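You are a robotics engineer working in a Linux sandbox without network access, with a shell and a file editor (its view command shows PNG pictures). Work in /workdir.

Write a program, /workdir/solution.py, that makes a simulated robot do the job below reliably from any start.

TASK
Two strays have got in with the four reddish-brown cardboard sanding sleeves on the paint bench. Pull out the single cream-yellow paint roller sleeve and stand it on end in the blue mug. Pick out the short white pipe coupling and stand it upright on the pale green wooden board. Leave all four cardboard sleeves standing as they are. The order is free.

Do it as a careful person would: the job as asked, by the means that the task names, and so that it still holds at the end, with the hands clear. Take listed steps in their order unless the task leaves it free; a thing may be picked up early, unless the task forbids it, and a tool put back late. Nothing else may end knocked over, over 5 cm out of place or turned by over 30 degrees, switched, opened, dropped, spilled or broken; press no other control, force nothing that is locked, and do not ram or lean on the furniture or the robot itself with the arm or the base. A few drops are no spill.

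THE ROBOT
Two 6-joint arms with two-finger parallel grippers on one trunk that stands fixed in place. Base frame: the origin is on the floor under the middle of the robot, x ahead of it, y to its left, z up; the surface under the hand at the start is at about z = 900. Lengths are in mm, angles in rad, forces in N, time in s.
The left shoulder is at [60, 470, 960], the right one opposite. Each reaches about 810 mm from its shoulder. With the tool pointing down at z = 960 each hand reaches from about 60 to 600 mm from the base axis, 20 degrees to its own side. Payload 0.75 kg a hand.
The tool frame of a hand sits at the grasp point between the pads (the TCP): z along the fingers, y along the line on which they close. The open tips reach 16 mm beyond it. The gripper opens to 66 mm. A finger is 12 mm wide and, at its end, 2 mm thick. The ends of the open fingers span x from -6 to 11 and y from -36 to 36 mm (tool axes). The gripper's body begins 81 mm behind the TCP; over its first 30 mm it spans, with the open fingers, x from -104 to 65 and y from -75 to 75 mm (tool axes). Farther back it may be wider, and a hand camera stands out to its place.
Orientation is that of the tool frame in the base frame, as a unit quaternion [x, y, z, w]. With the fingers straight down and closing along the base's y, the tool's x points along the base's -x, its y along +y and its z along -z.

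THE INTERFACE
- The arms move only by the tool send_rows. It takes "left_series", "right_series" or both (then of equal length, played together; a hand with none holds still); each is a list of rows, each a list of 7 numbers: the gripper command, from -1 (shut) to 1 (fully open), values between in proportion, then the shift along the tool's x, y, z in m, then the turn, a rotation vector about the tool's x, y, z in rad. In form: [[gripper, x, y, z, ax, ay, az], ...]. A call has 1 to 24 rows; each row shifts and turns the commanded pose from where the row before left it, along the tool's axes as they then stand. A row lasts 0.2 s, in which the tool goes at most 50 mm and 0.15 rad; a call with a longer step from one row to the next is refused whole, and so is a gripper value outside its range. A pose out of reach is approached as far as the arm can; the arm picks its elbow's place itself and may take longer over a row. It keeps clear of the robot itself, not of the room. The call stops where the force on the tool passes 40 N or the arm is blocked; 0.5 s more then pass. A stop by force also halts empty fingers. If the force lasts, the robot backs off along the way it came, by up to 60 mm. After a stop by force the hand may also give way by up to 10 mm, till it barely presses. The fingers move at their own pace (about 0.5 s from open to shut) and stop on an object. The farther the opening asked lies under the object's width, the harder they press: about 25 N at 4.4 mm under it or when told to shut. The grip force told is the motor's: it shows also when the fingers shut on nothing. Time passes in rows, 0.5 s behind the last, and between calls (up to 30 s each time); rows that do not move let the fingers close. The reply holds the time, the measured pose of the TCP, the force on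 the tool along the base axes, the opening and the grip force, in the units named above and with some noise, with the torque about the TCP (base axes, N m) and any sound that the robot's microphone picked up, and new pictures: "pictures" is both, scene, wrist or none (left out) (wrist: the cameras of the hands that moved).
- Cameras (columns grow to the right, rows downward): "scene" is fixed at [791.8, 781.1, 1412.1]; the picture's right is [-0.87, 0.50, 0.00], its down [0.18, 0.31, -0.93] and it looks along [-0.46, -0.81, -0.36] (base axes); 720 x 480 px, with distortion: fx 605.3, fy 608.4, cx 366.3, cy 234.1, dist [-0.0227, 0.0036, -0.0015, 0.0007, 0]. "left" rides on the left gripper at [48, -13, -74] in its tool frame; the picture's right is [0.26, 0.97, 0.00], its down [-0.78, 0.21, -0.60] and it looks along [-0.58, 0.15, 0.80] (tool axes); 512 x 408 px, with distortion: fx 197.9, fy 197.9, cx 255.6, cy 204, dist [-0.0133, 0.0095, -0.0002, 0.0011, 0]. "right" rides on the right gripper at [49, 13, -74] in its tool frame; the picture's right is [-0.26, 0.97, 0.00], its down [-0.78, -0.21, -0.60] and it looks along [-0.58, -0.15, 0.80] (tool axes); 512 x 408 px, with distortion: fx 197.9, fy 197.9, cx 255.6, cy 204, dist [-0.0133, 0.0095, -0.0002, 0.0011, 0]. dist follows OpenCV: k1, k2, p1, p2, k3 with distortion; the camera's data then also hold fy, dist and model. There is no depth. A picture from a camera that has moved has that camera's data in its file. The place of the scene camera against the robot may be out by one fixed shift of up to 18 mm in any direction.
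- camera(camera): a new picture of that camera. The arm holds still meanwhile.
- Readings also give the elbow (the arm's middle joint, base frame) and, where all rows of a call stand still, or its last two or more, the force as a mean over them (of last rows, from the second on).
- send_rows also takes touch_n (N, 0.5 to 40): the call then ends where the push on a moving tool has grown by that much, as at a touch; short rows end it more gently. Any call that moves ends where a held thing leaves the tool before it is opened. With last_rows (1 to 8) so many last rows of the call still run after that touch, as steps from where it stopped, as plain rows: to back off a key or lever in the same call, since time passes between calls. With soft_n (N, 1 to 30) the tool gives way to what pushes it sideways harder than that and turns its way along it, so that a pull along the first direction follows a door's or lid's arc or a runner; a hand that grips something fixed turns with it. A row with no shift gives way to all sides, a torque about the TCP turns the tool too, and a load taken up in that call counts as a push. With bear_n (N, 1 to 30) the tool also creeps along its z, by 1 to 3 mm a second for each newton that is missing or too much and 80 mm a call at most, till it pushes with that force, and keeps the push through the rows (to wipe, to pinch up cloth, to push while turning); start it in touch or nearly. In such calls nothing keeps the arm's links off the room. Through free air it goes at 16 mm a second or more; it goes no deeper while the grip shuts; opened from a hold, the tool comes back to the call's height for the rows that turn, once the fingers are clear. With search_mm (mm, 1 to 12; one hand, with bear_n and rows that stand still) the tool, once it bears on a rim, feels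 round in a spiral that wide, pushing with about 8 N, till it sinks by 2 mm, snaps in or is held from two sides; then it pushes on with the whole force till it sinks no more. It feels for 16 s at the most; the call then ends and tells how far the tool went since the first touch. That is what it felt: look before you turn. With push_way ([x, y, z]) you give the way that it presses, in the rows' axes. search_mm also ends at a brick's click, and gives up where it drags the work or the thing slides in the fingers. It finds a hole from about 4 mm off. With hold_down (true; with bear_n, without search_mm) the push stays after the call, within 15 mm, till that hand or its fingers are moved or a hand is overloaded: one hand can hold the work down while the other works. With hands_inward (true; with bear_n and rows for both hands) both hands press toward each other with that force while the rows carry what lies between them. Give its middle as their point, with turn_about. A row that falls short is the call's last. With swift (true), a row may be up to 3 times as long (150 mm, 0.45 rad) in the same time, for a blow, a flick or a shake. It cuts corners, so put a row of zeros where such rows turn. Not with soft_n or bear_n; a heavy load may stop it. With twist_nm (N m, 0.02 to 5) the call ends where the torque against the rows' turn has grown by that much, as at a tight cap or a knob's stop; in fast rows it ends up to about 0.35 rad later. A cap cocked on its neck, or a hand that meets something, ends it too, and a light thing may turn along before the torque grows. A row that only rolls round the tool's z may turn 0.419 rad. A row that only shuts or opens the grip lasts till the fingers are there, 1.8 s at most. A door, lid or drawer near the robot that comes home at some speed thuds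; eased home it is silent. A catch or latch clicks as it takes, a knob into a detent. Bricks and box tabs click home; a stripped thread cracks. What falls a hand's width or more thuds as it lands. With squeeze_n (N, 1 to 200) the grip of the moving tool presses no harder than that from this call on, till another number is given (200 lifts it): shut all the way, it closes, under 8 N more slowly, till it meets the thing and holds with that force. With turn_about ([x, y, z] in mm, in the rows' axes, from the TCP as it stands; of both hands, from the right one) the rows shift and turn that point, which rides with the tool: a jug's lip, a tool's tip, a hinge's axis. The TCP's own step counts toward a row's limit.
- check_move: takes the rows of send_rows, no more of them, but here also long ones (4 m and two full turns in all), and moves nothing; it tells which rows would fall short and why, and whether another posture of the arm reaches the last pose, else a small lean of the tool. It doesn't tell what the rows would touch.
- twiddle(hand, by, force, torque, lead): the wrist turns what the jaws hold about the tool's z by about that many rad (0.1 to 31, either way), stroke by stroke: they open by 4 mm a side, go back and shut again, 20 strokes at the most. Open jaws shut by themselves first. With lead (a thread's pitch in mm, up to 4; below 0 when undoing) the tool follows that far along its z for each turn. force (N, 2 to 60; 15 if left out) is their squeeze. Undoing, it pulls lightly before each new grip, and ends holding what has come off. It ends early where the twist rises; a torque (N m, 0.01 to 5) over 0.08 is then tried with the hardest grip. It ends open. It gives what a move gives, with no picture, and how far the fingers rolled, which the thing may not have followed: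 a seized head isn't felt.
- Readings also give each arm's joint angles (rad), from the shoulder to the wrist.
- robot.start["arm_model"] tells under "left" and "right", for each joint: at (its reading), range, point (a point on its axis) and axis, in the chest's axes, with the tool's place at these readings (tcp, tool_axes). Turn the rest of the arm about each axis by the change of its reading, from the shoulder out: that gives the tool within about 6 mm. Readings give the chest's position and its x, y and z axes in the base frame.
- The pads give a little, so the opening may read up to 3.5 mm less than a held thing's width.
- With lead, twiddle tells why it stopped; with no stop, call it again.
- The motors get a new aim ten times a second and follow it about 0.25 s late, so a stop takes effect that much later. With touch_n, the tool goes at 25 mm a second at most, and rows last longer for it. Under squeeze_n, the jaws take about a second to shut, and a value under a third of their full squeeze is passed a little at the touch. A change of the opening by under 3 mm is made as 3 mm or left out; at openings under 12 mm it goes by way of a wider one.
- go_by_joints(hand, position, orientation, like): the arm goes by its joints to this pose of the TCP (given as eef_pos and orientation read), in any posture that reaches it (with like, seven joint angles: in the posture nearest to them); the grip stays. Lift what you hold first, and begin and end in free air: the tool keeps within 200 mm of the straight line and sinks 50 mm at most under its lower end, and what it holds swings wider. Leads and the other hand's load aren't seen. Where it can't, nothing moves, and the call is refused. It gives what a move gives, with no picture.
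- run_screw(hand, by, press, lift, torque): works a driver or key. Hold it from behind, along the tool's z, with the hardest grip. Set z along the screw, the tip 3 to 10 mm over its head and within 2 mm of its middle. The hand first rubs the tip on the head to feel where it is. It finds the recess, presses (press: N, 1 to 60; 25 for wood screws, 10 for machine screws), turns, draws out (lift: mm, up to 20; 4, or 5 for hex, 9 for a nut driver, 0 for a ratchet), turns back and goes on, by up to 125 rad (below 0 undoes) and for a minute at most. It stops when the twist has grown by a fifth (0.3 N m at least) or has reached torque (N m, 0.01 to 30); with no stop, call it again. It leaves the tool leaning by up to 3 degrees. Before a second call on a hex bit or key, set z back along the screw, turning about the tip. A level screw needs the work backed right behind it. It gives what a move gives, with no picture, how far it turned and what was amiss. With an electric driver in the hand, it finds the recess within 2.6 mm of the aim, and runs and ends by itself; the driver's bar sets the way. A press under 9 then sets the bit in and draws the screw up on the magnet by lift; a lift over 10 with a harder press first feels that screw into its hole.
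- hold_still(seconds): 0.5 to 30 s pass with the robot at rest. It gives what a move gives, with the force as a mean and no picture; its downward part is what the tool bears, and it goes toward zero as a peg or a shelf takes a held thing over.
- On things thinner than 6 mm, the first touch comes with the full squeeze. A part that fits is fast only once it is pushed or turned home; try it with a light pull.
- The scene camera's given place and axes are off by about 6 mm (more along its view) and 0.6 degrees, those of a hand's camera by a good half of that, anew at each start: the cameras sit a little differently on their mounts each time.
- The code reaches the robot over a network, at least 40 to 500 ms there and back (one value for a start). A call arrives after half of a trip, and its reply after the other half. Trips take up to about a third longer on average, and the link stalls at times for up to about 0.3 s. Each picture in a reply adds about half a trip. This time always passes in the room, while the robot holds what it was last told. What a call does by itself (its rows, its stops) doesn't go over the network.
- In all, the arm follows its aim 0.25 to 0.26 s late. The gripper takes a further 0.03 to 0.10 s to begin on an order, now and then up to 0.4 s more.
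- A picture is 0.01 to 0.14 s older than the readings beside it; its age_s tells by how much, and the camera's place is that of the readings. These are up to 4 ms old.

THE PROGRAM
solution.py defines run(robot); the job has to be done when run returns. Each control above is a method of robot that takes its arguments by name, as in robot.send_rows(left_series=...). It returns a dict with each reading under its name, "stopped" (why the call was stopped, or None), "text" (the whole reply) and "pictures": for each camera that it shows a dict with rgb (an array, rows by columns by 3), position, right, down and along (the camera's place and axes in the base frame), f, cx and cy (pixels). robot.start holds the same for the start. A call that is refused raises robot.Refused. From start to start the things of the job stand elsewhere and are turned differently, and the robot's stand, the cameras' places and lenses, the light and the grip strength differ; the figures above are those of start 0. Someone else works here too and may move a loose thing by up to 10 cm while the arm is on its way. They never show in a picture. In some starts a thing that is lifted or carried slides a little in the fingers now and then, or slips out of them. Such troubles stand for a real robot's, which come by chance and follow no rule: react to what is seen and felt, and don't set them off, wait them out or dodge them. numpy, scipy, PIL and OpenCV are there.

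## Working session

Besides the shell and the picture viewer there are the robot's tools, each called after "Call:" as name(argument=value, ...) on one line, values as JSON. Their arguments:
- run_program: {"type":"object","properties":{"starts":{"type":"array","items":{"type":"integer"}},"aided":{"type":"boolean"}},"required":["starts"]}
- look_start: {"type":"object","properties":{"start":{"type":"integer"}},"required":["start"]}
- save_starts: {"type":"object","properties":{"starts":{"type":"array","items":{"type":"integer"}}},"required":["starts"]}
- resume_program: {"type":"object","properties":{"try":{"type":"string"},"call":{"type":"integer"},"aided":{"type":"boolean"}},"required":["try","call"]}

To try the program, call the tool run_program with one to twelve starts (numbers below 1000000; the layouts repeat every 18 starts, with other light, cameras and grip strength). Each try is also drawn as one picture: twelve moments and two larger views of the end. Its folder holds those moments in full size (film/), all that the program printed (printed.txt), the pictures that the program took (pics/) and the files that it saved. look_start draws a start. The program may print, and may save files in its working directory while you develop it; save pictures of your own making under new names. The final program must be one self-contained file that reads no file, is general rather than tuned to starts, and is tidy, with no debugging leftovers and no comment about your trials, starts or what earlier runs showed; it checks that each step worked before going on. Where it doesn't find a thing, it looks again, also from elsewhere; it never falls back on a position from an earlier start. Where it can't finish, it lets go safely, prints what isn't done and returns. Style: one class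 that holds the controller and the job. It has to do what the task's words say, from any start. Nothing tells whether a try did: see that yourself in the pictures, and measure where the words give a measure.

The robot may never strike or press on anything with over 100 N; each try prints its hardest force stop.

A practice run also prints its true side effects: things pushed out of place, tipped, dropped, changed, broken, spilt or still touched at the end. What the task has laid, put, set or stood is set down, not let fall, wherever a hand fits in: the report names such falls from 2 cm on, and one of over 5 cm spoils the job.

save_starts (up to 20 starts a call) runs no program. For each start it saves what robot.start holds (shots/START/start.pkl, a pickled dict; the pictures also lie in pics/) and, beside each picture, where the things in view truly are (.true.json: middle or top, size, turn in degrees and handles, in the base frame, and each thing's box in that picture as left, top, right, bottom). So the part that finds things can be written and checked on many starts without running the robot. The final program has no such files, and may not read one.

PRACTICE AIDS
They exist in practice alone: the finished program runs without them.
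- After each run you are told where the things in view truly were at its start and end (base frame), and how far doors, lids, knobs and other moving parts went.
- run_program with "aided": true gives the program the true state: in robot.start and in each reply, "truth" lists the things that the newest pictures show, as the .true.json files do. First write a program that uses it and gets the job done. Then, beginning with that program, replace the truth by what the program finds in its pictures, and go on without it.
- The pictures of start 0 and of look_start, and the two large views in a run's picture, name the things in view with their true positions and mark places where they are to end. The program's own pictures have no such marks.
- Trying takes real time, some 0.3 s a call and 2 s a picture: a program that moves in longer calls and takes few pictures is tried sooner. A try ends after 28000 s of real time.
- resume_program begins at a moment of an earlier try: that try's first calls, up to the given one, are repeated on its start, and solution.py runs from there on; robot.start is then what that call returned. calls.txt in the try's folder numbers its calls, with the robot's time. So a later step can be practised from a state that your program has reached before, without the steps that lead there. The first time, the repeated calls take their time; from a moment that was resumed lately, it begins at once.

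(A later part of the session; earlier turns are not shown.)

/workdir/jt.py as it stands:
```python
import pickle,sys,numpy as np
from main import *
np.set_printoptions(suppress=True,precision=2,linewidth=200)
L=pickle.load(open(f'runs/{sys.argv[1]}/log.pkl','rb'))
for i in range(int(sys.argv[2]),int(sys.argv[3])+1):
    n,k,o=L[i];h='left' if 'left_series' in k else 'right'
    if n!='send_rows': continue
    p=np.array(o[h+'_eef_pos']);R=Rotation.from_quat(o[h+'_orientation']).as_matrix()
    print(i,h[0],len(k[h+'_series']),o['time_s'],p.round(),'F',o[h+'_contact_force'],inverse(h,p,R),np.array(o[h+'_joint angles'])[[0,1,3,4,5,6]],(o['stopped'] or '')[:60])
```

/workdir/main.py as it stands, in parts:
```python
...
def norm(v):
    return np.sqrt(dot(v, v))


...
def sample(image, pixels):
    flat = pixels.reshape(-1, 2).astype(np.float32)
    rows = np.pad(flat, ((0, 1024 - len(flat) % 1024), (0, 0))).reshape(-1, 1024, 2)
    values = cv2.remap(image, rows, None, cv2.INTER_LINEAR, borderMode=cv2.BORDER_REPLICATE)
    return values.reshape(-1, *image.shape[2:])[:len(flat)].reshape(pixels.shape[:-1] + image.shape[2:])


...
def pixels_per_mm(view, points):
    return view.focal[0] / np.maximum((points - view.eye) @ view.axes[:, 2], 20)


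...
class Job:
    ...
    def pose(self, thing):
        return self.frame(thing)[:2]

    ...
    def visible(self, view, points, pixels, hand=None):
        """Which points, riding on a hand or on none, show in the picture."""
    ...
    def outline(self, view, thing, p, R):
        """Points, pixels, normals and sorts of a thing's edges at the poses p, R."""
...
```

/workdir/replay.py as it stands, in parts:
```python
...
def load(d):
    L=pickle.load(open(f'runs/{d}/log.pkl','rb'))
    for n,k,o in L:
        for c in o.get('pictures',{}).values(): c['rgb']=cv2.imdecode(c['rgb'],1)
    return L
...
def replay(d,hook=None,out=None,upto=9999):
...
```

```bash
cd /workdir && python3 - <<'E'
import pickle,glob
L=pickle.load(open('runs/013_start39/log.pkl','rb'))
for i in (70,71,72,76,77,87,90,94):
    o=L[i][2]
    print(i,[l for l in o['text'].splitlines() if not l.startswith(('left','right','time','chest','picture','truth'))][:4],o['stopped'])
print(L[71][2].keys())
print(L[0][2]['arm_model']['left'])
import collections,re
C=collections.Counter()
for f in sorted(glob.glob('runs/0{09,10}*/log.pkl'))+sorted(glob.glob('runs/009*/log.pkl'))+sorted(glob.glob('runs/01*/log.pkl')):
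    L=pickle.load(open(f,'rb'))
    for n,k,o in L[1:]:
        if n=='send_rows':
            for l in o['text'].splitlines():
                if not l.startswith(('left','right','time','chest','picture','truth')): C[(re.sub(r'[-\d.]+','N',l)[:200], f[5:-8] if 'short' in l or 'reach' in l else '')]+=1
for k,v in C.most_common(30): print(v,k)
E
```

```text
70 [] None
71 [] None
72 [] None
76 [] None
77 [] None
87 [] None
90 [] None
94 ['stops so far: 1, the hardest at 62 N', 'stopped in row 7 (left hand): the force on the tool passed its limit at 62 N (the readings are from after the stop); the commanded pose is now the measured one'] stopped in row 7 (left hand): the force on the tool passed its limit at 62 N (the readings are from after the stop); the commanded pose is now the measured one
dict_keys(['stopped', 'text', 'time_s', 'left_eef_pos', 'left_orientation', 'left_contact_force', 'left_wrist_torque', 'left_width', 'left_finger_force', 'left_joint angles', 'left_elbow', 'left hand out of reach, approached as far as the arm can', 'right_eef_pos', 'right_orientation', 'right_contact_force', 'right_wrist_torque', 'right_width', 'right_finger_force', 'right_joint angles', 'right_elbow', "left joints allow a turn about the tool's z of", 'chest position', 'chest axes', 'truth', 'pictures'])
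{'at': [1.04667, 0.42412, 0.0, 0.53617, 0.00087, 2.19126, 1.04598], 'range': [[-3.05433, 3.05433], [-1.81514, 1.22173], [0.0, 0.0], [0.03491, 3.10669], [-3.05433, 3.05433], [-1.8326, 2.19911], [-3.05433, 3.05433]], 'point': [[60.0, 470.0, -48.0], [60.0, 470.0, 0.0], [60.0, 470.0, 0.0], [148.9, 316.1, 248.9], [230.9, 174.2, 363.6], [272.0, 103.3, 420.9], [271.4, 104.2, 316.1]], 'axis': [[0.0, 0.0, -1.0], [0.8658, 0.5004, 0.0], [0.0, 0.0, 0.0], [0.8658, 0.5004, 0.0], [-0.41, 0.7094, -0.5732], [0.866, 0.5, -0.0006], [0.0056, -0.0084, 1.0]], 'slides': [False, False, False, False, False, False, False], 'tcp': [270.9, 105.0, 221.1], 'tool_axes': [[-1.0, 0.0003, 0.0048], [0.0003, 1.0, 0.0084], [-0.0048, 0.0084, -1.0]]}
535 ('stops so far: N, the hardest at N N', '')
3 ('stopped in row N (left hand): the held thing left the tool; the commanded pose is now the measured one', '')
3 ('stopped in row N (right hand): the force on the tool passed its limit at N N (the readings are from after the stop); the commanded pose is now the measured one', '')
2 ('heard: thud', '')
2 ('stopped in row N (left hand): the force on the tool passed its limit at N N (the readings are from after the stop); the commanded pose is now the measured one', '')
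1 ('heard: thud, thud', '')
```

```bash
cd /workdir && python3 - <<'E'
import pickle,glob,collections
L=pickle.load(open('runs/013_start39/log.pkl','rb'))
for i in (71,72,76,77,87,90):
    o=L[i][2]
    print(i,[l for l in o['text'].splitlines() if 'reach' in l or 'allow' in l])
    print({k:v for k,v in o.items() if 'reach' in k or 'allow' in k})
C=collections.Counter()
std=set(L[70][2])
for f in sorted(glob.glob('runs/00[89]*/log.pkl'))+sorted(glob.glob('runs/01*/log.pkl')):
    L=pickle.load(open(f,'rb'))
    for i,(n,k,o) in enumerate(L[1:],1):
        for kk in o:
            if kk not in std: C[(kk,f[5:-8])]+=1
for k,v in C.most_common(30): print(v,k)
print(std)
E
```

```text
71 ["left hand out of reach, approached as far as the arm can: row 9 (row 9: the arm can't take that pose from this posture; short by 4.0 mm and 0.017 rad)", "left joints allow a turn about the tool's z of: [5.934, -4.014]"]
{'left hand out of reach, approached as far as the arm can': "row 9 (row 9: the arm can't take that pose from this posture; short by 4.0 mm and 0.017 rad)", "left joints allow a turn about the tool's z of": [5.934, -4.014]}
72 ["left joints allow a turn about the tool's z of: [0.175, -0.175]"]
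{"left joints allow a turn about the tool's z of": [0.175, -0.175]}
76 ['left hand out of reach, approached as far as the arm can: row 1 (row 1: joint 5 at its end (1 is at the shoulder); short by 6.0 mm and 0.052 rad)', "left joints allow a turn about the tool's z of: [2.618, -3.491]"]
{'left hand out of reach, approached as far as the arm can': 'row 1 (row 1: joint 5 at its end (1 is at the shoulder); short by 6.0 mm and 0.052 rad)', "left joints allow a turn about the tool's z of": [2.618, -3.491]}
77 ['left hand out of reach, approached as far as the arm can: row 2 (row 2: joint 5 at its end (1 is at the shoulder); short by 5.0 mm and 0.017 rad)', "left joints allow a turn about the tool's z of: [2.618, -3.316]"]
{'left hand out of reach, approached as far as the arm can': 'row 2 (row 2: joint 5 at its end (1 is at the shoulder); short by 5.0 mm and 0.017 rad)', "left joints allow a turn about the tool's z of": [2.618, -3.316]}
87 ['left hand out of reach, approached as far as the arm can: row 8 (row 8: joint 6 at its end (1 is at the shoulder); short by 2.0 mm and 0.052 rad)', "left joints allow a turn about the tool's z of: [6.109, 0.0]"]
{'left hand out of reach, approached as far as the arm can': 'row 8 (row 8: joint 6 at its end (1 is at the shoulder); short by 2.0 mm and 0.052 rad)', "left joints allow a turn about the tool's z of": [6.109, 0.0]}
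90 ['left hand out of reach, approached as far as the arm can: row 9 (row 9: joint 4 at its end (1 is at the shoulder); short by 4.0 mm and 0.017 rad)', "left joints allow a turn about the tool's z of: [4.887, -1.047]"]
{'left hand out of reach, approached as far as the arm can': 'row 9 (row 9: joint 4 at its end (1 is at the shoulder); short by 4.0 mm and 0.017 rad)', "left joints allow a turn about the tool's z of": [4.887, -1.047]}
336 ('stops so far', '011_start11')
332 ("right joints allow a turn about the tool's z of", '010_start30')
266 ("right joints allow a turn about the tool's z of", '011_start11')
143 ("right joints allow a turn about the tool's z of", '013_start67')
139 ('left_mean force', '010_start30')
139 ('right_mean force', '010_start30')
114 ('stops so far', '011_start16')
113 ("right joints allow a turn about the tool's z of", '011_start17')
104 ('left_mean force', '011_start11')
104 ('right_mean force', '011_start11')
99 ('taken', '010_start30')
95 ("right joints allow a turn about the tool's z of", '010_start18')
94 ("right joints allow a turn about the tool's z of", '013_start49')
90 ('right hand out of reach, approached as far as the arm can', '011_start11')
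80 ('stops so far', '012_start43')
78 ("right joints allow a turn about the tool's z of", '009_start13')
78 ("right joints allow a turn about the tool's z of", '012_start31')
76 ('taken', '011_start11')
71 ("right joints allow a turn about the tool's z of", '012_start43')
68 ("right joints allow a turn about the tool's z of", '008_start0')
67 ("right joints allow a turn about the tool's z of", '009_start15')
66 ("right joints allow a turn about the tool's z of", '009_start17')
57 ('left_mean force', '011_start16')
57 ('right_mean force', '011_start16')
56 ("right joints allow a turn about the tool's z of", '011_start16')
54 ("right joints allow a turn about the tool's z of", '008_start1')
54 ("right joints allow a turn about the tool's z of", '009_start10')
52 ("right joints allow a turn about the tool's z of", '011_start6')
49 ("right joints allow a turn about the tool's z of", '010_start23')
49 ("right joints allow a turn about the tool's z of", '010_start28')
{'left_elbow', 'chest position', 'chest axes', 'left_orientation', 'time_s', 'left_contact_force', 'left_wrist_torque', 'right_elbow', 'truth', "left joints allow a turn about the tool's z of", 'pictures', 'left_width', 'text', 'right_finger_force', 'stopped', 'right_joint angles', 'left_finger_force', 'right_eef_pos', 'left_eef_pos', 'right_contact_force', 'right_orientation', 'left_joint angles', 'right_wrist_torque', 'right_width'}
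```

```bash
cd /workdir && python3 - <<'E'
import pickle,glob,collections
from main import *
np.set_printoptions(suppress=True,precision=2,linewidth=200)
for f in sorted(glob.glob('runs/00[89]*/log.pkl'))+sorted(glob.glob('runs/01*/log.pkl')):
    L=pickle.load(open(f,'rb'))
    hits=[(i,kk,o[kk]) for i,(n,k,o) in enumerate(L[1:],1) for kk in o if 'reach' in kk]
    if hits:
        print(f,len(hits),[h[0] for h in hits][:30])
        for i,kk,v in hits[:3]:
            h=kk.split()[0];o=L[i][2]
            print('   ',i,v,len(L[i][1].get(h+'_series',[])),np.array(o[h+'_joint angles']))
    t=[(i,o['taken']) for i,(n,k,o) in enumerate(L[1:],1) if 'taken' in o]
    if t: print(f,'taken',t[:2])
E
```

```text
runs/008_start1/log.pkl taken [(18, ''), (42, '')]
runs/008_start2/log.pkl taken [(31, '')]
runs/008_start3/log.pkl taken [(34, ''), (37, '')]
runs/009_start10/log.pkl taken [(42, ''), (46, '')]
runs/009_start13/log.pkl taken [(56, ''), (61, '')]
runs/009_start16/log.pkl taken [(23, '')]
runs/009_start7/log.pkl taken [(29, ''), (35, '')]
runs/009_start8/log.pkl taken [(23, '')]
runs/009_start9/log.pkl taken [(30, ''), (83, '')]
runs/010_start18/log.pkl taken [(37, ''), (41, '')]
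runs/010_start19/log.pkl taken [(25, '')]
runs/010_start23/log.pkl taken [(79, '')]
runs/010_start24/log.pkl taken [(76, '')]
runs/010_start25/log.pkl taken [(28, ''), (59, '')]
runs/010_start28/log.pkl taken [(36, ''), (93, '')]
runs/010_start30/log.pkl taken [(26, ''), (40, '')]
runs/011_start11/log.pkl 90 [190, 191, 192, 193, 194, 195, 196, 197, 198, 262, 266, 267, 268, 451, 452, 454, 455, 456, 458, 459, 463, 464, 465, 466, 467, 470, 471, 472, 473, 474]
    190 row 13 (row 13: the arm would meet the robot's body; short by 12.0 mm and 0.0 rad) 20 [ 1.03 -0.66  0.    2.82  0.07  0.87  0.19]
    191 row 1 (row 1: the arm would meet the robot's body; short by 26.0 mm and 0.017 rad) 14 [ 1.03 -0.66  0.    2.82  0.07  0.87  0.19]
    192 row 1 (row 1: the arm would meet the robot's body; short by 10.0 mm and 0.017 rad) 24 [ 0.96 -0.56  0.    2.82  0.08  0.75  0.11]
runs/011_start11/log.pkl taken [(32, ''), (36, '')]
runs/011_start16/log.pkl taken [(49, '')]
runs/011_start17/log.pkl taken [(107, '')]
runs/011_start6/log.pkl taken [(76, '')]
runs/012_start21/log.pkl taken [(9, ''), (36, '')]
runs/012_start30/log.pkl taken [(28, ''), (64, '')]
runs/012_start31/log.pkl taken [(9, ''), (53, '')]
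runs/012_start32/log.pkl taken [(11, '')]
runs/012_start43/log.pkl taken [(63, '')]
runs/013_start39/log.pkl 11 [71, 75, 76, 77, 78, 79, 81, 87, 90, 91, 92]
    71 row 9 (row 9: the arm can't take that pose from this posture; short by 4.0 mm and 0.017 rad) 24 [ 0.37 -0.01  0.    2.15 -0.69 -0.01  0.61]
    75 row 23 (row 23: joint 5 at its end (1 is at the shoulder); short by 12.0 mm and 0.105 rad) 24 [ 0.35 -0.34  0.    2.33 -0.13 -1.82 -0.4 ]
    76 row 1 (row 1: joint 5 at its end (1 is at the shoulder); short by 6.0 mm and 0.052 rad) 22 [ 0.35 -0.34  0.    2.33 -0.1  -1.82 -0.42]
runs/013_start39/log.pkl taken [(24, ''), (51, '')]
runs/013_start43/log.pkl taken [(26, '')]
runs/013_start49/log.pkl taken [(11, ''), (70, '')]
runs/013_start57/log.pkl 22 [102, 103, 107, 109, 110, 111, 113, 119, 120, 121, 122, 123, 124, 127, 128, 130, 132, 133, 134, 135, 136, 137]
    102 row 14 (row 14: the arm can't take that pose from this posture; short by 4.0 mm and 0.017 rad) 24 [ 0.33 -0.16  0.    2.25 -0.74 -0.02  0.65]
    103 row 1 (row 1: the arm can't take that pose from this posture; short by 7.0 mm and 0.0 rad) 3 [ 0.34 -0.17  0.    2.25 -0.74 -0.01  0.65]
    107 row 14 (row 14: joint 5 at its end (1 is at the shoulder); short by 7.0 mm and 0.052 rad) 24 [ 0.3  -0.29  0.    2.31  0.18 -1.82 -0.53]
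runs/013_start57/log.pkl taken [(24, ''), (52, '')]
runs/013_start61/log.pkl taken [(14, ''), (38, '')]
runs/013_start67/log.pkl taken [(27, ''), (49, '')]
runs/013_start79/log.pkl taken [(24, ''), (44, '')]
runs/013_start97/log.pkl taken [(29, ''), (53, '')]
```

```bash
cd /workdir; awk '/PICK coupling/{f=1} f' runs/013_start67/dev.txt | sed 's/LOOK.*| co/LOOK co/' | cut -c1-200 | head -64; cat replay.py | head -30
```

```text
#37 52s PICK coupling
#37 52s PLAN coupling right cost 3.2 tilt 57 az 37 board [38.6 59.3 45.  -2.7 19.5  0.7]
#37 52s travel right [547.7 -80.9 994.9]
#39 58s   glide r [547.7 -80.9 994.9] err [0.5 1.5 3.4] 0.6deg n 1 F [3.1, 1.2, 7.4] w 66.0
#40 59s LOOK co 680,-73,922 e-1,-3,-0 | sl 4
#40 59s       r:fi99/97/0 r:bo58/23/- r:co0/0/- s:mu90/24/0 s:bo99/99/0 s:co4/4/- r:co*73/73/1
#40 59s PLAN coupling right cost 2.8 tilt 60 az 15 board [ 38.2  64.3  38.  -47.3  28.5  53.6]
#40 59s travel right [ 577.9 -100.7  989.6]
#42 63s   glide r [ 577.9 -100.7  989.6] err [0.9 0.4 2.2] 0.3deg n 1 F [0.0, -1.9, 5.1] w 66.0
#43 64s LOOK co 680,-73,922 e-1,-3,-0 | sl 4
#43 64s       r:fi95/91/2 r:co83/83/1 s:mu99/20/- s:bo99/99/0 s:co87/78/1 s:mu*99/20/- s:mu*99/20/- s:mu*99/20/-
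#44 66s   glide r [622.2 -88.9 963.1] err [-1.1  0.5 -2.1] 0.6deg n 1 F [-15.9, -13.1, 0.6] w 66.0
#45 67s LOOK co 680,-73,923 e-1,-3,-1 | sl 4
#45 67s       r:fi97/97/1 r:co65/65/3
#47 70s   glide r [647.1 -82.2 948.2] err [1.1 0.7 0.4] 0.3deg n 2 F [-10.8, -8.6, 2.9] w 66.0
#48 70s LOOK co?680,-73,923 e-1,-3,-1 | sl 4
#48 70s       r:fi99/95/1 r:co8/8/-
#49 70s LOOK co 680,-73,923 e-1,-3,-1 | sl 4
#49 70s       s:mu55/25/- s:ro26/15/- s:bo99/99/0 s:co81/70/1 s:mu*58/26/- s:mu*58/26/- s:mu*58/26/-
#51 73s   glide r [674.  -75.1 932.1] err [ 0.8  0.  -0.5] 0.1deg n 2 F [-21.2, -16.4, 3.7] w 66.0
#52 74s LOOK co?680,-73,923 e-1,-3,-1 | sl 4
#52 74s       r:fi99/72/0 r:co33/29/-
#53 74s LOOK co?680,-73,923 e-1,-3,-1 | sl 4
#53 74s       s:mu42/28/- s:ro9/6/- s:bo99/99/0 s:co60/40/- s:mu*56/37/- s:mu*57/38/- s:mu*60/32/-
#54 74s LOOK co?680,-74,923 e-1,-2,-1 | sl 4
#54 74s       l:fi99/99/5 l:bo99/44/1
#55 77s   glide r [617.3 -91.4 966.5] err [ 0.9 -1.3 -7. ] 0.9deg n 1 F [18.6, 17.1, -4.4] w 66.0
#55 77s PLAN coupling right cost 2.8 tilt 60 az 15 board [ 38.3  63.8  38.6 -47.9  28.2  54.1]
#55 77s travel right [ 577.9 -101.5  989.5]
#58 81s   glide r [ 577.9 -101.5  989.5] err [-1.2  1.1 -0.3] 0.5deg n 1 F [3.6, 3.6, 1.7] w 66.0
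#59 82s LOOK co 680,-74,923 e-1,-2,-1 | sl 4
#59 82s       r:fi95/95/2 r:co79/79/0 s:mu99/20/- s:bo99/99/0 s:co86/77/1 s:mu*99/20/- s:mu*99/20/- s:mu*99/20/-
#61 85s   glide r [622.4 -89.5 963.1] err [ 0.9 -0.9  0.9] 0.4deg n 2 F [-0.9, -2.5, 4.3] w 66.0
#62 86s LOOK co 680,-74,923 e-1,-2,-1 | sl 4
#62 86s       r:fi99/99/0 r:co71/70/1
#65 90s   glide r [647.5 -82.8 948.1] err [ 0.5 -0.4 -1.8] 0.2deg n 3 F [10.2, 9.5, -2.9] w 66.0
#66 90s LOOK co?680,-74,923 e-1,-2,-1 | sl 4
#66 90s       r:fi99/89/1 r:co14/13/-
#67 90s LOOK co 680,-74,923 e-1,-2,-1 | sl 4
#67 90s       s:mu51/22/- s:ro25/14/- s:bo99/99/0 s:co85/73/1 s:mu*51/22/- s:mu*51/22/- s:mu*53/17/-
#69 94s   glide r [674.3 -75.7 932.1] err [ 0.6 -0.1 -0.8] 0.4deg n 2 F [-20.9, -18.2, 2.3] w 66.0
#70 94s LOOK co?680,-74,923 e-1,-2,-1 | sl 4
#70 94s       r:fi99/78/1 r:co36/31/-
#71 94s LOOK co?680,-74,923 e-1,-2,-1 | sl 4
#71 94s       s:mu46/31/- s:ro9/6/- s:bo99/99/0 s:co57/39/- s:mu*61/41/- s:mu*56/38/- s:mu*63/35/-
#72 94s LOOK co?681,-74,923 e-2,-2,-1 | sl 4
#72 94s       l:fi99/99/2 l:bo99/44/1
#73 97s   glide r [617.2 -91.5 966.3] err [-0.3  0.3 -9.1] 0.6deg n 1 F [19.7, 16.7, -4.8] w 66.0
#73 97s PLAN coupling right cost 2.8 tilt 60 az 15 board [ 38.2  63.8  38.6 -48.   28.1  54.2]
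#73 97s travel right [ 578.1 -101.8  989.4]
#76 101s   glide r [ 578.1 -101.8  989.4] err [ 0.1 -0.9  0.6] 0.4deg n 1 F [7.5, 6.5, 2.3] w 66.0
#77 102s LOOK co 681,-74,923 e-2,-2,-1 | sl 4
#77 102s       r:fi93/89/1 r:co76/76/0 s:mu99/20/- s:bo99/99/0 s:co86/77/1 s:mu*99/20/- s:mu*99/20/- s:mu*99/20/-
#79 105s   glide r [622.7 -89.9 963. ] err [ 0.2  0.5 -0.1] 0.4deg n 2 F [-16.6, -13.3, 2.5] w 66.0
#80 106s LOOK co 681,-74,923 e-2,-2,-1 | sl 4
#80 106s       r:fi97/97/0 r:co65/65/1
#81 108s   glide r [647.7 -83.2 948.1] err [ 0.1 -0.9 -0.3] 0.4deg n 1 F [-18.2, -15.8, 1.4] w 66.0
#82 109s LOOK co?681,-74,923 e-2,-2,-1 | sl 4
#82 109s       r:fi99/93/1 r:co19/17/-
#83 109s LOOK co 681,-74,923 e-2,-2,-1 | sl 4
#83 109s       s:mu61/27/- s:ro25/14/- s:bo99/99/0 s:co87/74/1 s:mu*63/28/- s:mu*66/30/- s:mu*66/22/-
#84 111s   glide r [674.6 -76.  932.1] err [-0.9  0.3 -1.1] 0.4deg n 1 F [-21.7, -18.5, 1.3] w 66.0
#85 112s LOOK co?681,-74,923 e-2,-2,-1 | sl 4
#85 112s       r:fi96/74/1 r:co33/29/-
"""replay a recorded run through the current main.py's perception, feeding recorded replies regardless of the rows"""
from t1 import *
import solution as D
class Done(Exception): pass
def load(d):
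    L=pickle.load(open(f'runs/{d}/log.pkl','rb'))
    for n,k,o in L:
        for c in o.get('pictures',{}).values(): c['rgb']=cv2.imdecode(c['rgb'],1)
    return L
def events(d):
    ev={}
    for l in open(f'runs/{d}/dev.txt'):
        w=l.split()
        if l[0]=='#' and len(w)>2 and w[2] in('RELEASE','LOSE','PICK','FINGERS'): ev.setdefault(int(w[0][1:]),[]).append(w[2:])
    return ev
def replay(d,hook=None,out=None,upto=9999):
    L=load(d);ev=events(d);rec=D._Rec(NS(start=L[0][2],Refused=Exception));job=M.Job(rec);job.rec=rec
    if out: D.instrument(job,rec,out)
    if hook: hook(job)
    job.first_look();kind='roller'
    for i,(n,k,o) in enumerate(L[:upto+1]):
        if i:
            rec.log.append((n,k,o));rec.note(o)
            if n=='send_rows':
                hand='left' if 'left_series' in k else 'right';job.read(o);arm=job.arms[hand];g=k[hand+'_series'][-1][0]
                if g==-1 and not arm.load and arm.width>40:
                    t=job.named[kind];p,R=job.pose(t)
                    if R[:,2]@job.tool(hand)[1][:,2]>0.1:R=R@M.about(0,np.pi)
                    arm.load=t;job.put(t,p,R,hand)
                if o['pictures']:
```

```bash
cd /workdir && cat pic.py; sed -n 30,80p replay.py; python3 pic.py 013_start67:43:right 013_start67:48:right 013_start67:52:right 013_start67:53:scene 013_start39:50:left 013_start39:56:left
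```

```text
"""pic.py run:call:camera[:x0,y0,x1,y1] ... -> pics/a.png"""
import pickle,sys,cv2,numpy as np
ims=[];C={}
for a in sys.argv[1:]:
    d,i,cam,*box=a.split(':')
    if d not in C: C[d]=pickle.load(open(f'runs/{d}/log.pkl','rb'))
    i=int(i)
    while cam not in C[d][i][2].get('pictures',{}): i+=1
    im=cv2.imdecode(C[d][i][2]['pictures'][cam]['rgb'],1)[...,::-1]
    if box: x0,y0,x1,y1=map(int,box[0].split(','));im=im[y0:y1,x0:x1]
    im=cv2.resize(im,(512,408)).copy();cv2.putText(im,f'{d} #{i}',(3,15),0,.5,(0,255,255));ims.append(im)
while len(ims)%3: ims.append(ims[0]*0)
cv2.imwrite('pics/a.png',np.vstack([np.hstack(ims[k:k+3]) for k in range(0,len(ims),3)]))
                if o['pictures']:
                    job.looks+=1
                    if arm.load: job.loosen(arm.load,.5)
            if o.get('pictures'): job.digest(o['pictures'])
        for e in ev.get(i,[]):
            if e[0]=='PICK':kind=e[1]
            if e[0]=='LOSE' and job.arms[e[1]].load:job.lose(e[1],np.zeros(3))
            if e[0]=='RELEASE':
                arm=job.arms[e[1]];t,arm.load=arm.load,None;p=job.pose(t)[0];job.put(t,np.r_[p[:2],job.floor(p[None,:2])[0]+M.TUBES[t.kind][2]/2],np.eye(3),within=3)
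    return job
if __name__=='__main__':
    # replay.py run kind from to [camera]
    o=[]
    for a in sys.argv[1:]:
        d,kind,a,b,*cam=a.split(':')
        def hook(job):
            m=job.match
            def match(view,thing,p,R,sp):
                f=m(view,thing,p,R,sp);i=len(job.rec.log)-1
                if thing.kind==kind and i>=int(a) and (not cam or cam[0]==view.camera):
                    im=draw(job,view,kind,f,job.rec.log[-1][2]['pictures'][view.camera]['rgb'],thing.hand,size=380);cv2.putText(im,'#%d'%i,(3,30),0,.5,(0,255,255));o.append(im)
                return f
            job.match=match
        replay(d,hook,upto=int(b))
    sheet(o[:8],2)
```

View /workdir/pics/a.png

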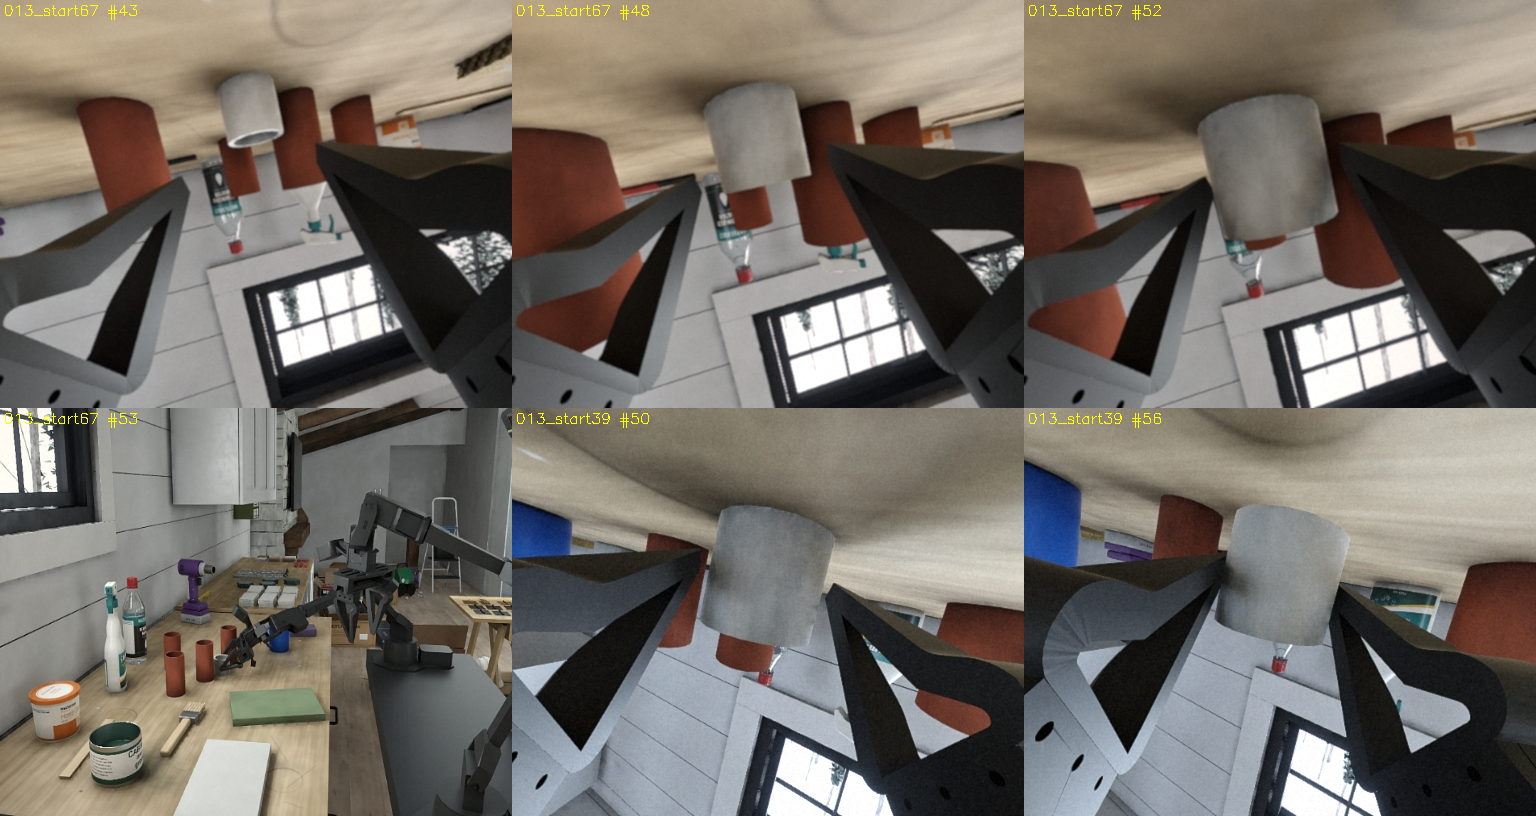

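```bash
cd /workdir && cat t1.py | head -60; cat > cm.py <<'E'
"""cm.py kind run:call:cam ... -> colour maps"""
from replay import *
o=[];kind=sys.argv[1]
for a in sys.argv[2:]:
    d,i,cam=a.split(':');i=int(i);got=[]
    def hook(job):
        mv=job.make_view
        def f(c,pic):
            v=mv(c,pic)
            if len(job.rec.log)-1==i and c==cam: got.append((v,pic['rgb']))
            return v
        job.make_view=f
    cmaps=M.colour_maps;B=[]
    def cm(rgb,bare):
        r,g,b=cv2.split(np.log(cv2.GaussianBlur(rgb,(0,0),1.1)+4));colours=np.dstack([r-g,b-g,g]);wood,bench=M.sample(colours,bare),np.float32([.06,-.145,5.05])
        for window in (.1,.07,.05,.04,.04):
            weight=np.exp(-.5*np.sum(((wood-bench)/[window,window,.4])**2,1));bench=np.float32((weight@wood+2*bench)/(weight.sum()+2))
        m=cmaps(rgb,bare);m['c']=colours-bench;m['b']=bench;return m
    M.colour_maps=cm
    job=replay(d,hook,upto=i);M.colour_maps=cmaps
    v,rgb=got[0];c=v.like['c'];print(a,v.like['b'])
    col=lambda x,lo,hi:cv2.applyColorMap(np.uint8(np.clip((x-lo)/(hi-lo),0,1)*255),cv2.COLORMAP_JET)
    o.append(cv2.resize(np.hstack([rgb[...,::-1],col(c[...,0],-.2,.2),col(c[...,1],-.2,.2),np.uint8(np.dstack([v.like[kind]]*3)*255)]),(1600,320)))
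cv2.imwrite('pics/a.png',np.vstack(o))
E
python3 cm.py coupling 013_start67:48:right 013_start67:52:right 013_start39:56:left
```

```text
import pickle,sys,json,time,importlib
import numpy as np, cv2
from types import SimpleNamespace as NS
import main as M
np.set_printoptions(suppress=True,linewidth=200,precision=1)
NAMES={'small roller sleeve':'roller','mug':'mug','drain coupling':'coupling','sanding sleeve':'sleeve','old painted drawer front':'board'}
def tpos(t):
    c=np.array(t['centre'],float)
    if t['name']=='mug': a=np.radians(t['yaw']);c[:2]-=19*np.array([np.cos(a),np.sin(a)])
    return c
def errs(job,T):
    o=[]
    for th in job.things:
        if not th.known: o.append(th.kind[:2]+' --');continue
        p=job.pose(th)[0];c=[tpos(t) for t in T if NAMES.get(t['name'])==th.kind]
        e=min(c,key=lambda c:np.linalg.norm(c-p))-p if c else np.full(3,999)
        o.append('%s%s%.0f,%.0f'%(th.kind[:2],' ' if th.seen==job.looks else '?',e[0],e[1]))
    return ' | '.join(o)
def spy(job,log):
    m=job.match
    def match(view,thing,p,R,s):
        f=m(view,thing,p,R,s);log.append((view,thing.kind,f,sys._getframe(1).f_code.co_name,thing.hand));return f
    job.match=match
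def show(log): return ' '.join('%s:%s%s %.2f/%.2f/%s'%(v.camera[0],k[:2],'*' if w=='find' else '',f.quality,f.share,'%.0f'%f.surprise if hasattr(f,'surprise') else '-') for v,k,f,w,h in log)
if __name__=='__main__':
  for i in map(int,[a for a in sys.argv[1:] if a!='-v']):
    s=pickle.load(open(f'shots/{i}/start.pkl','rb'));T=sum([json.load(open(f'shots/{i}/pics/000_{c}.true.json'))['things'] for c in('scene','left','right')],[])
    job=M.Job(NS(start=s));log=[];spy(job,log);t=time.time();job.first_look()
    print(i,'%.1fs'%(time.time()-t),errs(job,T))
    if '-v' in sys.argv: print('    ',show(log))
def draw(job,view,kind,f,rgb,hand=None,size=400):
    th=NS(kind=kind,hand=hand);P,U,N,S=(x[0] for x in job.outline(view,th,f.p[None],f.R[None]));U=U[S>0];c=(U.max(0)+U.min(0))/2;r=max((U.max(0)-U.min(0)).max()*.7,20);r=min(r,250);k=size/(2*r);o=[]
    A=np.array([[k,0,size/2-k*c[0]],[0,k,size/2-k*c[1]]])
    for im in(rgb[...,::-1].copy(),cv2.cvtColor((view.like[kind]*255).astype(np.uint8),cv2.COLOR_GRAY2BGR)):
        im=cv2.warpAffine(im,A,(size,size),flags=cv2.INTER_CUBIC)
        for u in U: cv2.circle(im,tuple(np.round(A@[*u,1]).astype(int).tolist()),1,(0,0,255),-1)
        o.append(im)
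    o=np.hstack(o);cv2.putText(o,'%s %s %.2f/%.2f'%(view.camera,kind,f.quality,f.share),(3,14),0,.5,(0,255,255));return o
def sheet(o,n=2):
    o=o+[o[0]*0]*(-len(o)%n);cv2.imwrite('pics/a.png',np.vstack([np.hstack(o[i:i+n]) for i in range(0,len(o),n)]))
013_start67:48:right [ 0.1 -0.1  5.2]
013_start67:52:right [ 0.1 -0.1  5.1]
013_start39:56:left [ 0.  -0.1  5.1]
```

View /workdir/pics/a.png

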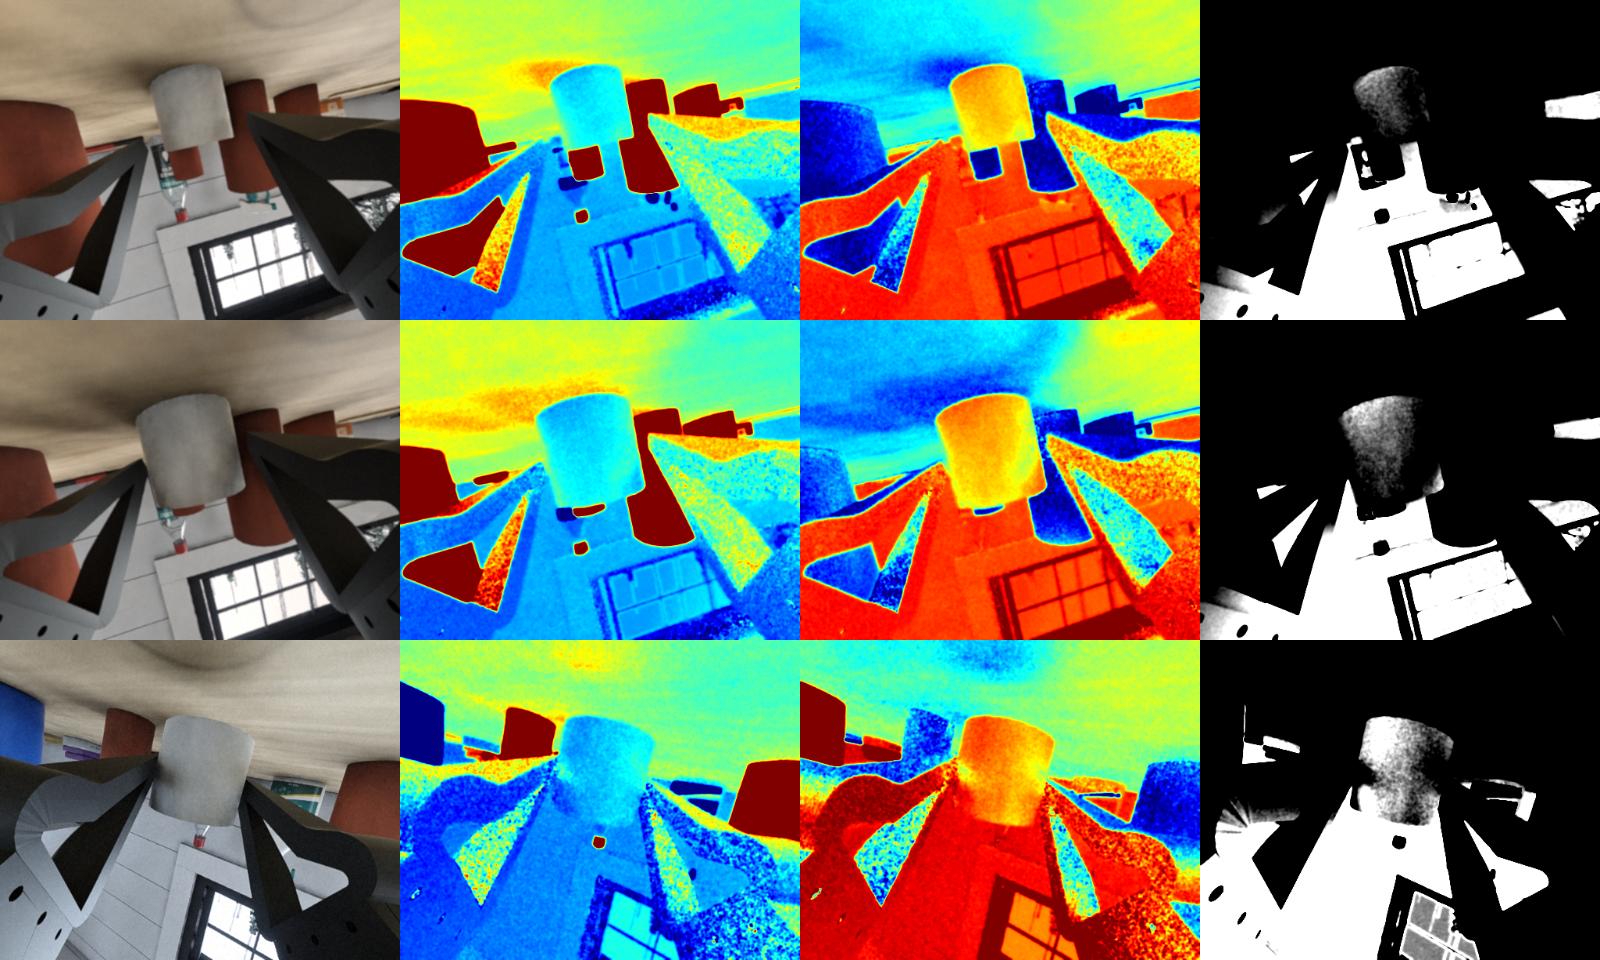

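```bash
cd /workdir && cat > st.py <<'E'
"""collect inside colours + fit stats for hand/scene views over logged runs"""
from replay import *
import glob,multiprocessing as mp
def one(d):
    rows=[];cmaps=M.colour_maps
    def cm(rgb,bare):
        r,g,b=cv2.split(np.log(cv2.GaussianBlur(rgb,(0,0),1.1)+4));colours=np.dstack([r-g,b-g,g]);wood,bench=M.sample(colours,bare),np.float32([.06,-.145,5.05])
        for window in (.1,.07,.05,.04,.04):
            weight=np.exp(-.5*np.sum(((wood-bench)/[window,window,.4])**2,1));bench=np.float32((weight@wood+2*bench)/(weight.sum()+2))
        m=cmaps(rgb,bare);m['c']=colours-bench;m['b']=bench;m['w']=wood-bench;return m
    M.colour_maps=cm
    def hook(job):
        tr=job.track
        def track(view,thing):
            ok=tr(view,thing)
            if thing.kind in M.GOES_TO and thing.kind in job.rec.T:
                p,R=job.pose(thing)
                if np.linalg.norm(p-job.rec.T[thing.kind]['centre'])<12:
                    P,U,N,S=(x[0] for x in job.outline(view,thing,p[None],R[None]));v=job.visible(view,P,U,thing.hand)&(S==M.SILHOUETTE)
                    if v.sum()>=.6*(S==M.SILHOUETTE).sum():
                        st=np.maximum(2.2,2.5*M.pixels_per_mm(view,P))[:,None]*N
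                        rows.append(dict(d=d,i=len(job.rec.log)-1,cam=view.camera,kind=thing.kind,ok=ok,dist=np.linalg.norm(p-view.eye),held=bool(thing.hand),
                            ins=M.sample(view.like['c'],(U-st)[v]),out=M.sample(view.like['c'],(U+st)[v]),b=view.like['b'],w=view.like['w'][::7]))
            return ok
        job.track=track
    try: replay(d,hook)
    except Exception as e: print(d,repr(e))
    M.colour_maps=cmaps
    return rows
if __name__=='__main__':
    ds=[f.split('/')[1] for p in sys.argv[1:] for f in sorted(glob.glob(f'runs/{p}*/log.pkl')) if f.split('/')[1] not in('010_start30','010_start18')]
    with mp.Pool(2) as P: R=sum(P.map(one,ds,1),[])
    pickle.dump(R,open('st.pkl','wb'))
    for kind in M.GOES_TO:
        for nm,f in(('scene',lambda r:r['cam']=='scene'),('near',lambda r:r['cam']!='scene' and r['dist']<170),('far',lambda r:r['cam']!='scene' and r['dist']>=170)):
            rr=[r for r in R if r['kind']==kind and f(r)];m=np.array([np.median(r['ins'],0) for r in rr])
            print(kind,nm,len(rr),'fail',sum(not r['ok'] for r in rr),*(np.round(np.percentile(m[:,k],[0,1,5,50,95,99,100]),2).tolist() for k in range(3)))
E
export OMP_NUM_THREADS=1 OPENBLAS_NUM_THREADS=1; time python3 st.py 009 010 012 013
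```

```text
roller scene 103 fail 2 [-0.11, -0.09, -0.08, -0.07, -0.06, -0.05, -0.04] [-0.03, -0.02, 0.02, 0.05, 0.07, 0.07, 0.21] [-1.36, -0.05, 0.01, 0.22, 0.33, 0.36, 0.36]
roller near 239 fail 1 [-0.09, -0.09, -0.09, -0.07, -0.05, -0.05, -0.04] [-0.05, -0.04, -0.03, 0.0, 0.05, 0.06, 0.06] [-0.18, -0.17, -0.13, 0.08, 0.19, 0.23, 0.24]
roller far 103 fail 0 [-0.09, -0.08, -0.07, -0.06, -0.04, -0.02, 0.01] [-0.04, -0.03, -0.03, 0.0, 0.02, 0.05, 0.05] [-0.45, -0.4, -0.12, 0.04, 0.17, 0.22, 0.24]
coupling scene 353 fail 18 [-0.13, -0.12, -0.12, -0.09, -0.06, -0.05, -0.04] [0.06, 0.09, 0.11, 0.15, 0.17, 0.17, 0.18] [-1.89, -1.36, -0.34, 0.1, 0.27, 0.37, 0.38]
coupling near 280 fail 47 [-0.13, -0.12, -0.12, -0.09, -0.05, -0.04, -0.04] [0.06, 0.06, 0.08, 0.13, 0.15, 0.16, 0.16] [-0.54, -0.52, -0.43, -0.08, 0.23, 0.3, 0.35]
coupling far 263 fail 3 [-0.12, -0.12, -0.11, -0.08, -0.06, -0.05, -0.03] [-0.02, 0.08, 0.09, 0.12, 0.15, 0.16, 0.18] [-0.38, -0.31, -0.26, -0.05, 0.26, 0.32, 0.36]
real	2m55.748s
user	5m43.870s
sys	0m3.706s
```

```bash
cd /workdir && python3 - <<'E'
import pickle,numpy as np,collections
R=pickle.load(open('st.pkl','rb'))
np.set_printoptions(suppress=True,precision=2)
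for r in R:
    if not r['ok']: print(r['d'],r['i'],r['cam'],r['kind'],'held' if r['held'] else '','%.0f'%r['dist'],np.median(r['ins'],0),np.percentile(r['ins'],20,0)[1:],np.median(r['out'],0))
E
```

```text
009_start13 9 right coupling  309 [-0.06  0.1  -0.26] [ 0.06 -0.5 ] [-0.01  0.03 -0.2 ]
009_start13 55 right coupling  99 [-0.06  0.1  -0.39] [ 0.08 -0.51] [ 0.03 -0.02 -0.69]
009_start13 60 right coupling held 98 [-0.05  0.08 -0.31] [ 0.07 -0.63] [-0.    0.02 -0.18]
009_start13 65 right coupling held 97 [-0.09  0.11 -0.35] [ 0.08 -0.62] [-0.1   0.05 -0.1 ]
009_start13 69 right coupling held 98 [-0.09  0.12 -0.33] [ 0.08 -0.62] [-0.1   0.05 -0.09]
009_start15 54 right coupling  98 [-0.07  0.1  -0.39] [ 0.08 -0.48] [ 0.04 -0.07 -1.02]
009_start6 39 scene coupling  1743 [-0.06  0.1  -0.28] [ 0.08 -1.  ] [-0.01 -0.02 -0.26]
009_start7 58 left coupling  90 [-0.08  0.1  -0.43] [ 0.08 -0.5 ] [ 0.03 -0.09 -0.95]
009_start7 65 left coupling held 91 [-0.07  0.1  -0.24] [ 0.07 -0.61] [ 0.   -0.01 -0.2 ]
009_start9 50 scene coupling  888 [-0.06  0.09 -0.33] [ 0.06 -0.59] [-0.01 -0.   -0.59]
009_start9 68 scene coupling held 1031 [-0.11  0.14 -0.96] [ 0.11 -1.24] [-0.11  0.08 -0.88]
009_start9 78 scene coupling  1040 [-0.11  0.16 -0.95] [ 0.13 -1.16] [-0.11  0.16 -0.91]
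009_start9 82 scene coupling  1040 [-0.11  0.16 -0.96] [ 0.12 -1.16] [-0.11  0.16 -0.91]
010_start20 18 scene coupling  921 [-0.05  0.07 -0.15] [ 0.04 -0.58] [-0.01  0.02  0.07]
010_start23 75 left coupling held 99 [-0.12  0.13  0.06] [ 0.01 -0.05] [-0.13  0.04 -0.03]
010_start25 58 left coupling  98 [-0.06  0.09 -0.36] [ 0.07 -0.47] [ 0.04 -0.1  -0.85]
010_start25 63 left coupling held 98 [-0.06  0.1  -0.25] [ 0.07 -0.59] [ 0.01 -0.01 -0.35]
010_start25 69 left coupling held 98 [-0.09  0.11 -0.28] [ 0.08 -0.67] [-0.09  0.08 -0.11]
010_start25 72 left coupling held 99 [-0.09  0.1  -0.36] [ 0.07 -0.63] [-0.07  0.05 -0.16]
010_start29 21 right roller held 122 [-0.08  0.03  0.1 ] [0.02 0.01] [-0.05  0.04 -0.6 ]
012_start31 52 right coupling  124 [-0.06  0.09 -0.28] [ 0.07 -0.45] [ 0.07 -0.09 -0.83]
012_start31 55 right coupling  95 [-0.07  0.1  -0.4 ] [ 0.08 -0.5 ] [ 0.04 -0.04 -0.9 ]
012_start31 60 right coupling held 94 [-0.05  0.08 -0.34] [ 0.06 -0.65] [-0.01  0.01 -0.16]
012_start31 65 right coupling held 95 [-0.09  0.11 -0.37] [ 0.08 -0.65] [-0.08  0.12 -0.08]
012_start31 71 right coupling held 95 [-0.09  0.1  -0.38] [ 0.07 -0.63] [-0.08  0.12 -0.05]
012_start31 75 right coupling held 94 [-0.11  0.09 -0.54] [ 0.05 -0.74] [-0.09  0.1  -0.18]
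012_start33 19 scene roller held 1559 [-0.11  0.21 -1.36] [ 0.1  -1.56] [-0.11  0.2  -1.41]
012_start33 59 left coupling held 97 [-0.09  0.13 -0.23] [-0.03 -0.79] [-0.09  0.12 -0.13]
012_start43 8 right coupling  325 [-0.06 -0.02 -0.08] [-0.06 -0.32] [-0.06 -0.02 -0.05]
013_start39 7 right coupling  368 [-0.05  0.08 -0.17] [ 0.07 -0.36] [-0.    0.01 -0.11]
013_start39 50 left coupling  94 [-0.08  0.1  -0.37] [ 0.08 -0.51] [ 0.02 -0.02 -0.58]
013_start39 56 left coupling held 94 [-0.07  0.1  -0.15] [ 0.08 -0.34] [-0.09  0.09  0.02]
013_start49 69 right coupling  126 [-0.04  0.07 -0.32] [ 0.06 -0.41] [ 0.05 -0.08 -0.67]
013_start49 72 right coupling  97 [-0.06  0.09 -0.36] [ 0.08 -0.49] [ 0.05 -0.07 -0.79]
013_start49 77 right coupling held 97 [-0.05  0.08 -0.39] [ 0.07 -0.6 ] [-0.    0.01 -0.17]
013_start49 82 right coupling held 97 [-0.08  0.1  -0.36] [ 0.08 -0.59] [-0.07  0.12 -0.06]
013_start49 87 right coupling held 98 [-0.08  0.1  -0.36] [ 0.08 -0.61] [-0.08  0.1  -0.08]
013_start49 92 right coupling held 98 [-0.1   0.09 -0.49] [ 0.07 -0.67] [-0.1   0.07 -0.2 ]
013_start57 51 left coupling  97 [-0.07  0.11 -0.4 ] [ 0.08 -0.52] [ 0.03 -0.03 -0.58]
013_start57 52 scene coupling  1690 [-0.08  0.14 -0.32] [ 0.12 -0.72] [ 0.02 -0.   -0.43]
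013_start61 34 scene roller held 1350 [-0.06  0.02  0.14] [ 0.01 -0.03] [-0.03  0.06 -0.55]
013_start61 61 left coupling  92 [-0.08  0.11 -0.3 ] [ 0.09 -0.43] [ 0.02 -0.08 -0.75]
013_start67 48 right coupling  121 [-0.05  0.06 -0.45] [ 0.04 -0.53] [ 0.07 -0.11 -0.98]
013_start67 52 right coupling  92 [-0.05  0.06 -0.51] [ 0.05 -0.63] [ 0.07 -0.11 -1.02]
013_start67 53 scene coupling  1493 [-0.06  0.11 -0.66] [ 0.09 -0.88] [ 0.03 -0.01 -0.5 ]
013_start67 66 right coupling  121 [-0.04  0.06 -0.43] [ 0.04 -0.55] [ 0.07 -0.11 -1.  ]
013_start67 70 right coupling  92 [-0.05  0.07 -0.52] [ 0.05 -0.6 ] [ 0.06 -0.11 -0.97]
013_start67 71 scene coupling  1493 [-0.06  0.11 -0.69] [ 0.09 -0.85] [ 0.03 -0.01 -0.52]
013_start67 82 right coupling  122 [-0.04  0.07 -0.41] [ 0.04 -0.55] [ 0.08 -0.1  -0.99]
013_start67 85 right coupling  93 [-0.05  0.06 -0.53] [ 0.04 -0.62] [ 0.06 -0.11 -0.96]
013_start67 86 scene coupling  1493 [-0.08  0.12 -0.67] [ 0.08 -0.83] [ 0.04 -0.01 -0.52]
013_start67 98 right coupling  121 [-0.04  0.07 -0.41] [ 0.04 -0.54] [ 0.08 -0.1  -0.95]
013_start67 102 right coupling  92 [-0.05  0.07 -0.51] [ 0.05 -0.59] [ 0.06 -0.11 -1.01]
013_start67 103 scene coupling  1493 [-0.07  0.1  -0.66] [ 0.09 -0.89] [ 0.03 -0.01 -0.51]
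013_start67 114 right coupling  150 [-0.06  0.09 -0.26] [ 0.07 -0.51] [ 0.08 -0.06 -1.  ]
013_start67 117 right coupling  122 [-0.05  0.07 -0.43] [ 0.04 -0.54] [ 0.08 -0.1  -0.97]
013_start67 120 right coupling  93 [-0.05  0.06 -0.53] [ 0.04 -0.61] [ 0.07 -0.11 -1.  ]
013_start67 121 scene coupling  1494 [-0.07  0.12 -0.68] [ 0.1  -0.86] [ 0.03 -0.   -0.53]
013_start67 132 right coupling  122 [-0.05  0.07 -0.44] [ 0.04 -0.54] [ 0.08 -0.11 -1.  ]
013_start67 135 right coupling  93 [-0.05  0.06 -0.52] [ 0.04 -0.63] [ 0.07 -0.11 -1.03]
013_start67 140 right coupling held 93 [-0.05  0.07 -0.33] [ 0.04 -0.75] [ 0.01 -0.02 -0.46]
013_start67 146 right coupling held 92 [-0.09  0.09 -0.43] [ 0.07 -0.74] [-0.08  0.09 -0.08]
013_start67 151 right coupling held 93 [-0.09  0.09 -0.44] [ 0.06 -0.75] [-0.09  0.08 -0.08]
013_start67 157 right coupling held 93 [-0.11  0.08 -0.47] [ 0.05 -0.85] [-0.11  0.06 -0.29]
013_start79 59 scene coupling  1459 [-0.07  0.13 -1.37] [ 0.12 -1.82] [-0.07  0.12 -1.51]
013_start79 75 scene coupling  1458 [-0.07  0.12 -1.36] [ 0.11 -1.78] [-0.06  0.12 -1.52]
013_start79 78 scene coupling  1459 [-0.07  0.13 -1.36] [ 0.12 -1.8 ] [-0.07  0.12 -1.52]
013_start79 93 scene coupling held 1514 [-0.06  0.11 -1.78] [ 0.1  -1.87] [-0.06  0.11 -1.78]
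013_start79 102 scene coupling  1528 [-0.05  0.1  -1.87] [ 0.08 -2.29] [-0.07  0.11 -1.73]
013_start79 106 scene coupling  1528 [-0.05  0.1  -1.89] [ 0.07 -2.31] [-0.06  0.11 -1.79]
013_start97 52 left coupling  96 [-0.08  0.11 -0.31] [ 0.08 -0.41] [ 0.03 -0.08 -0.71]
```

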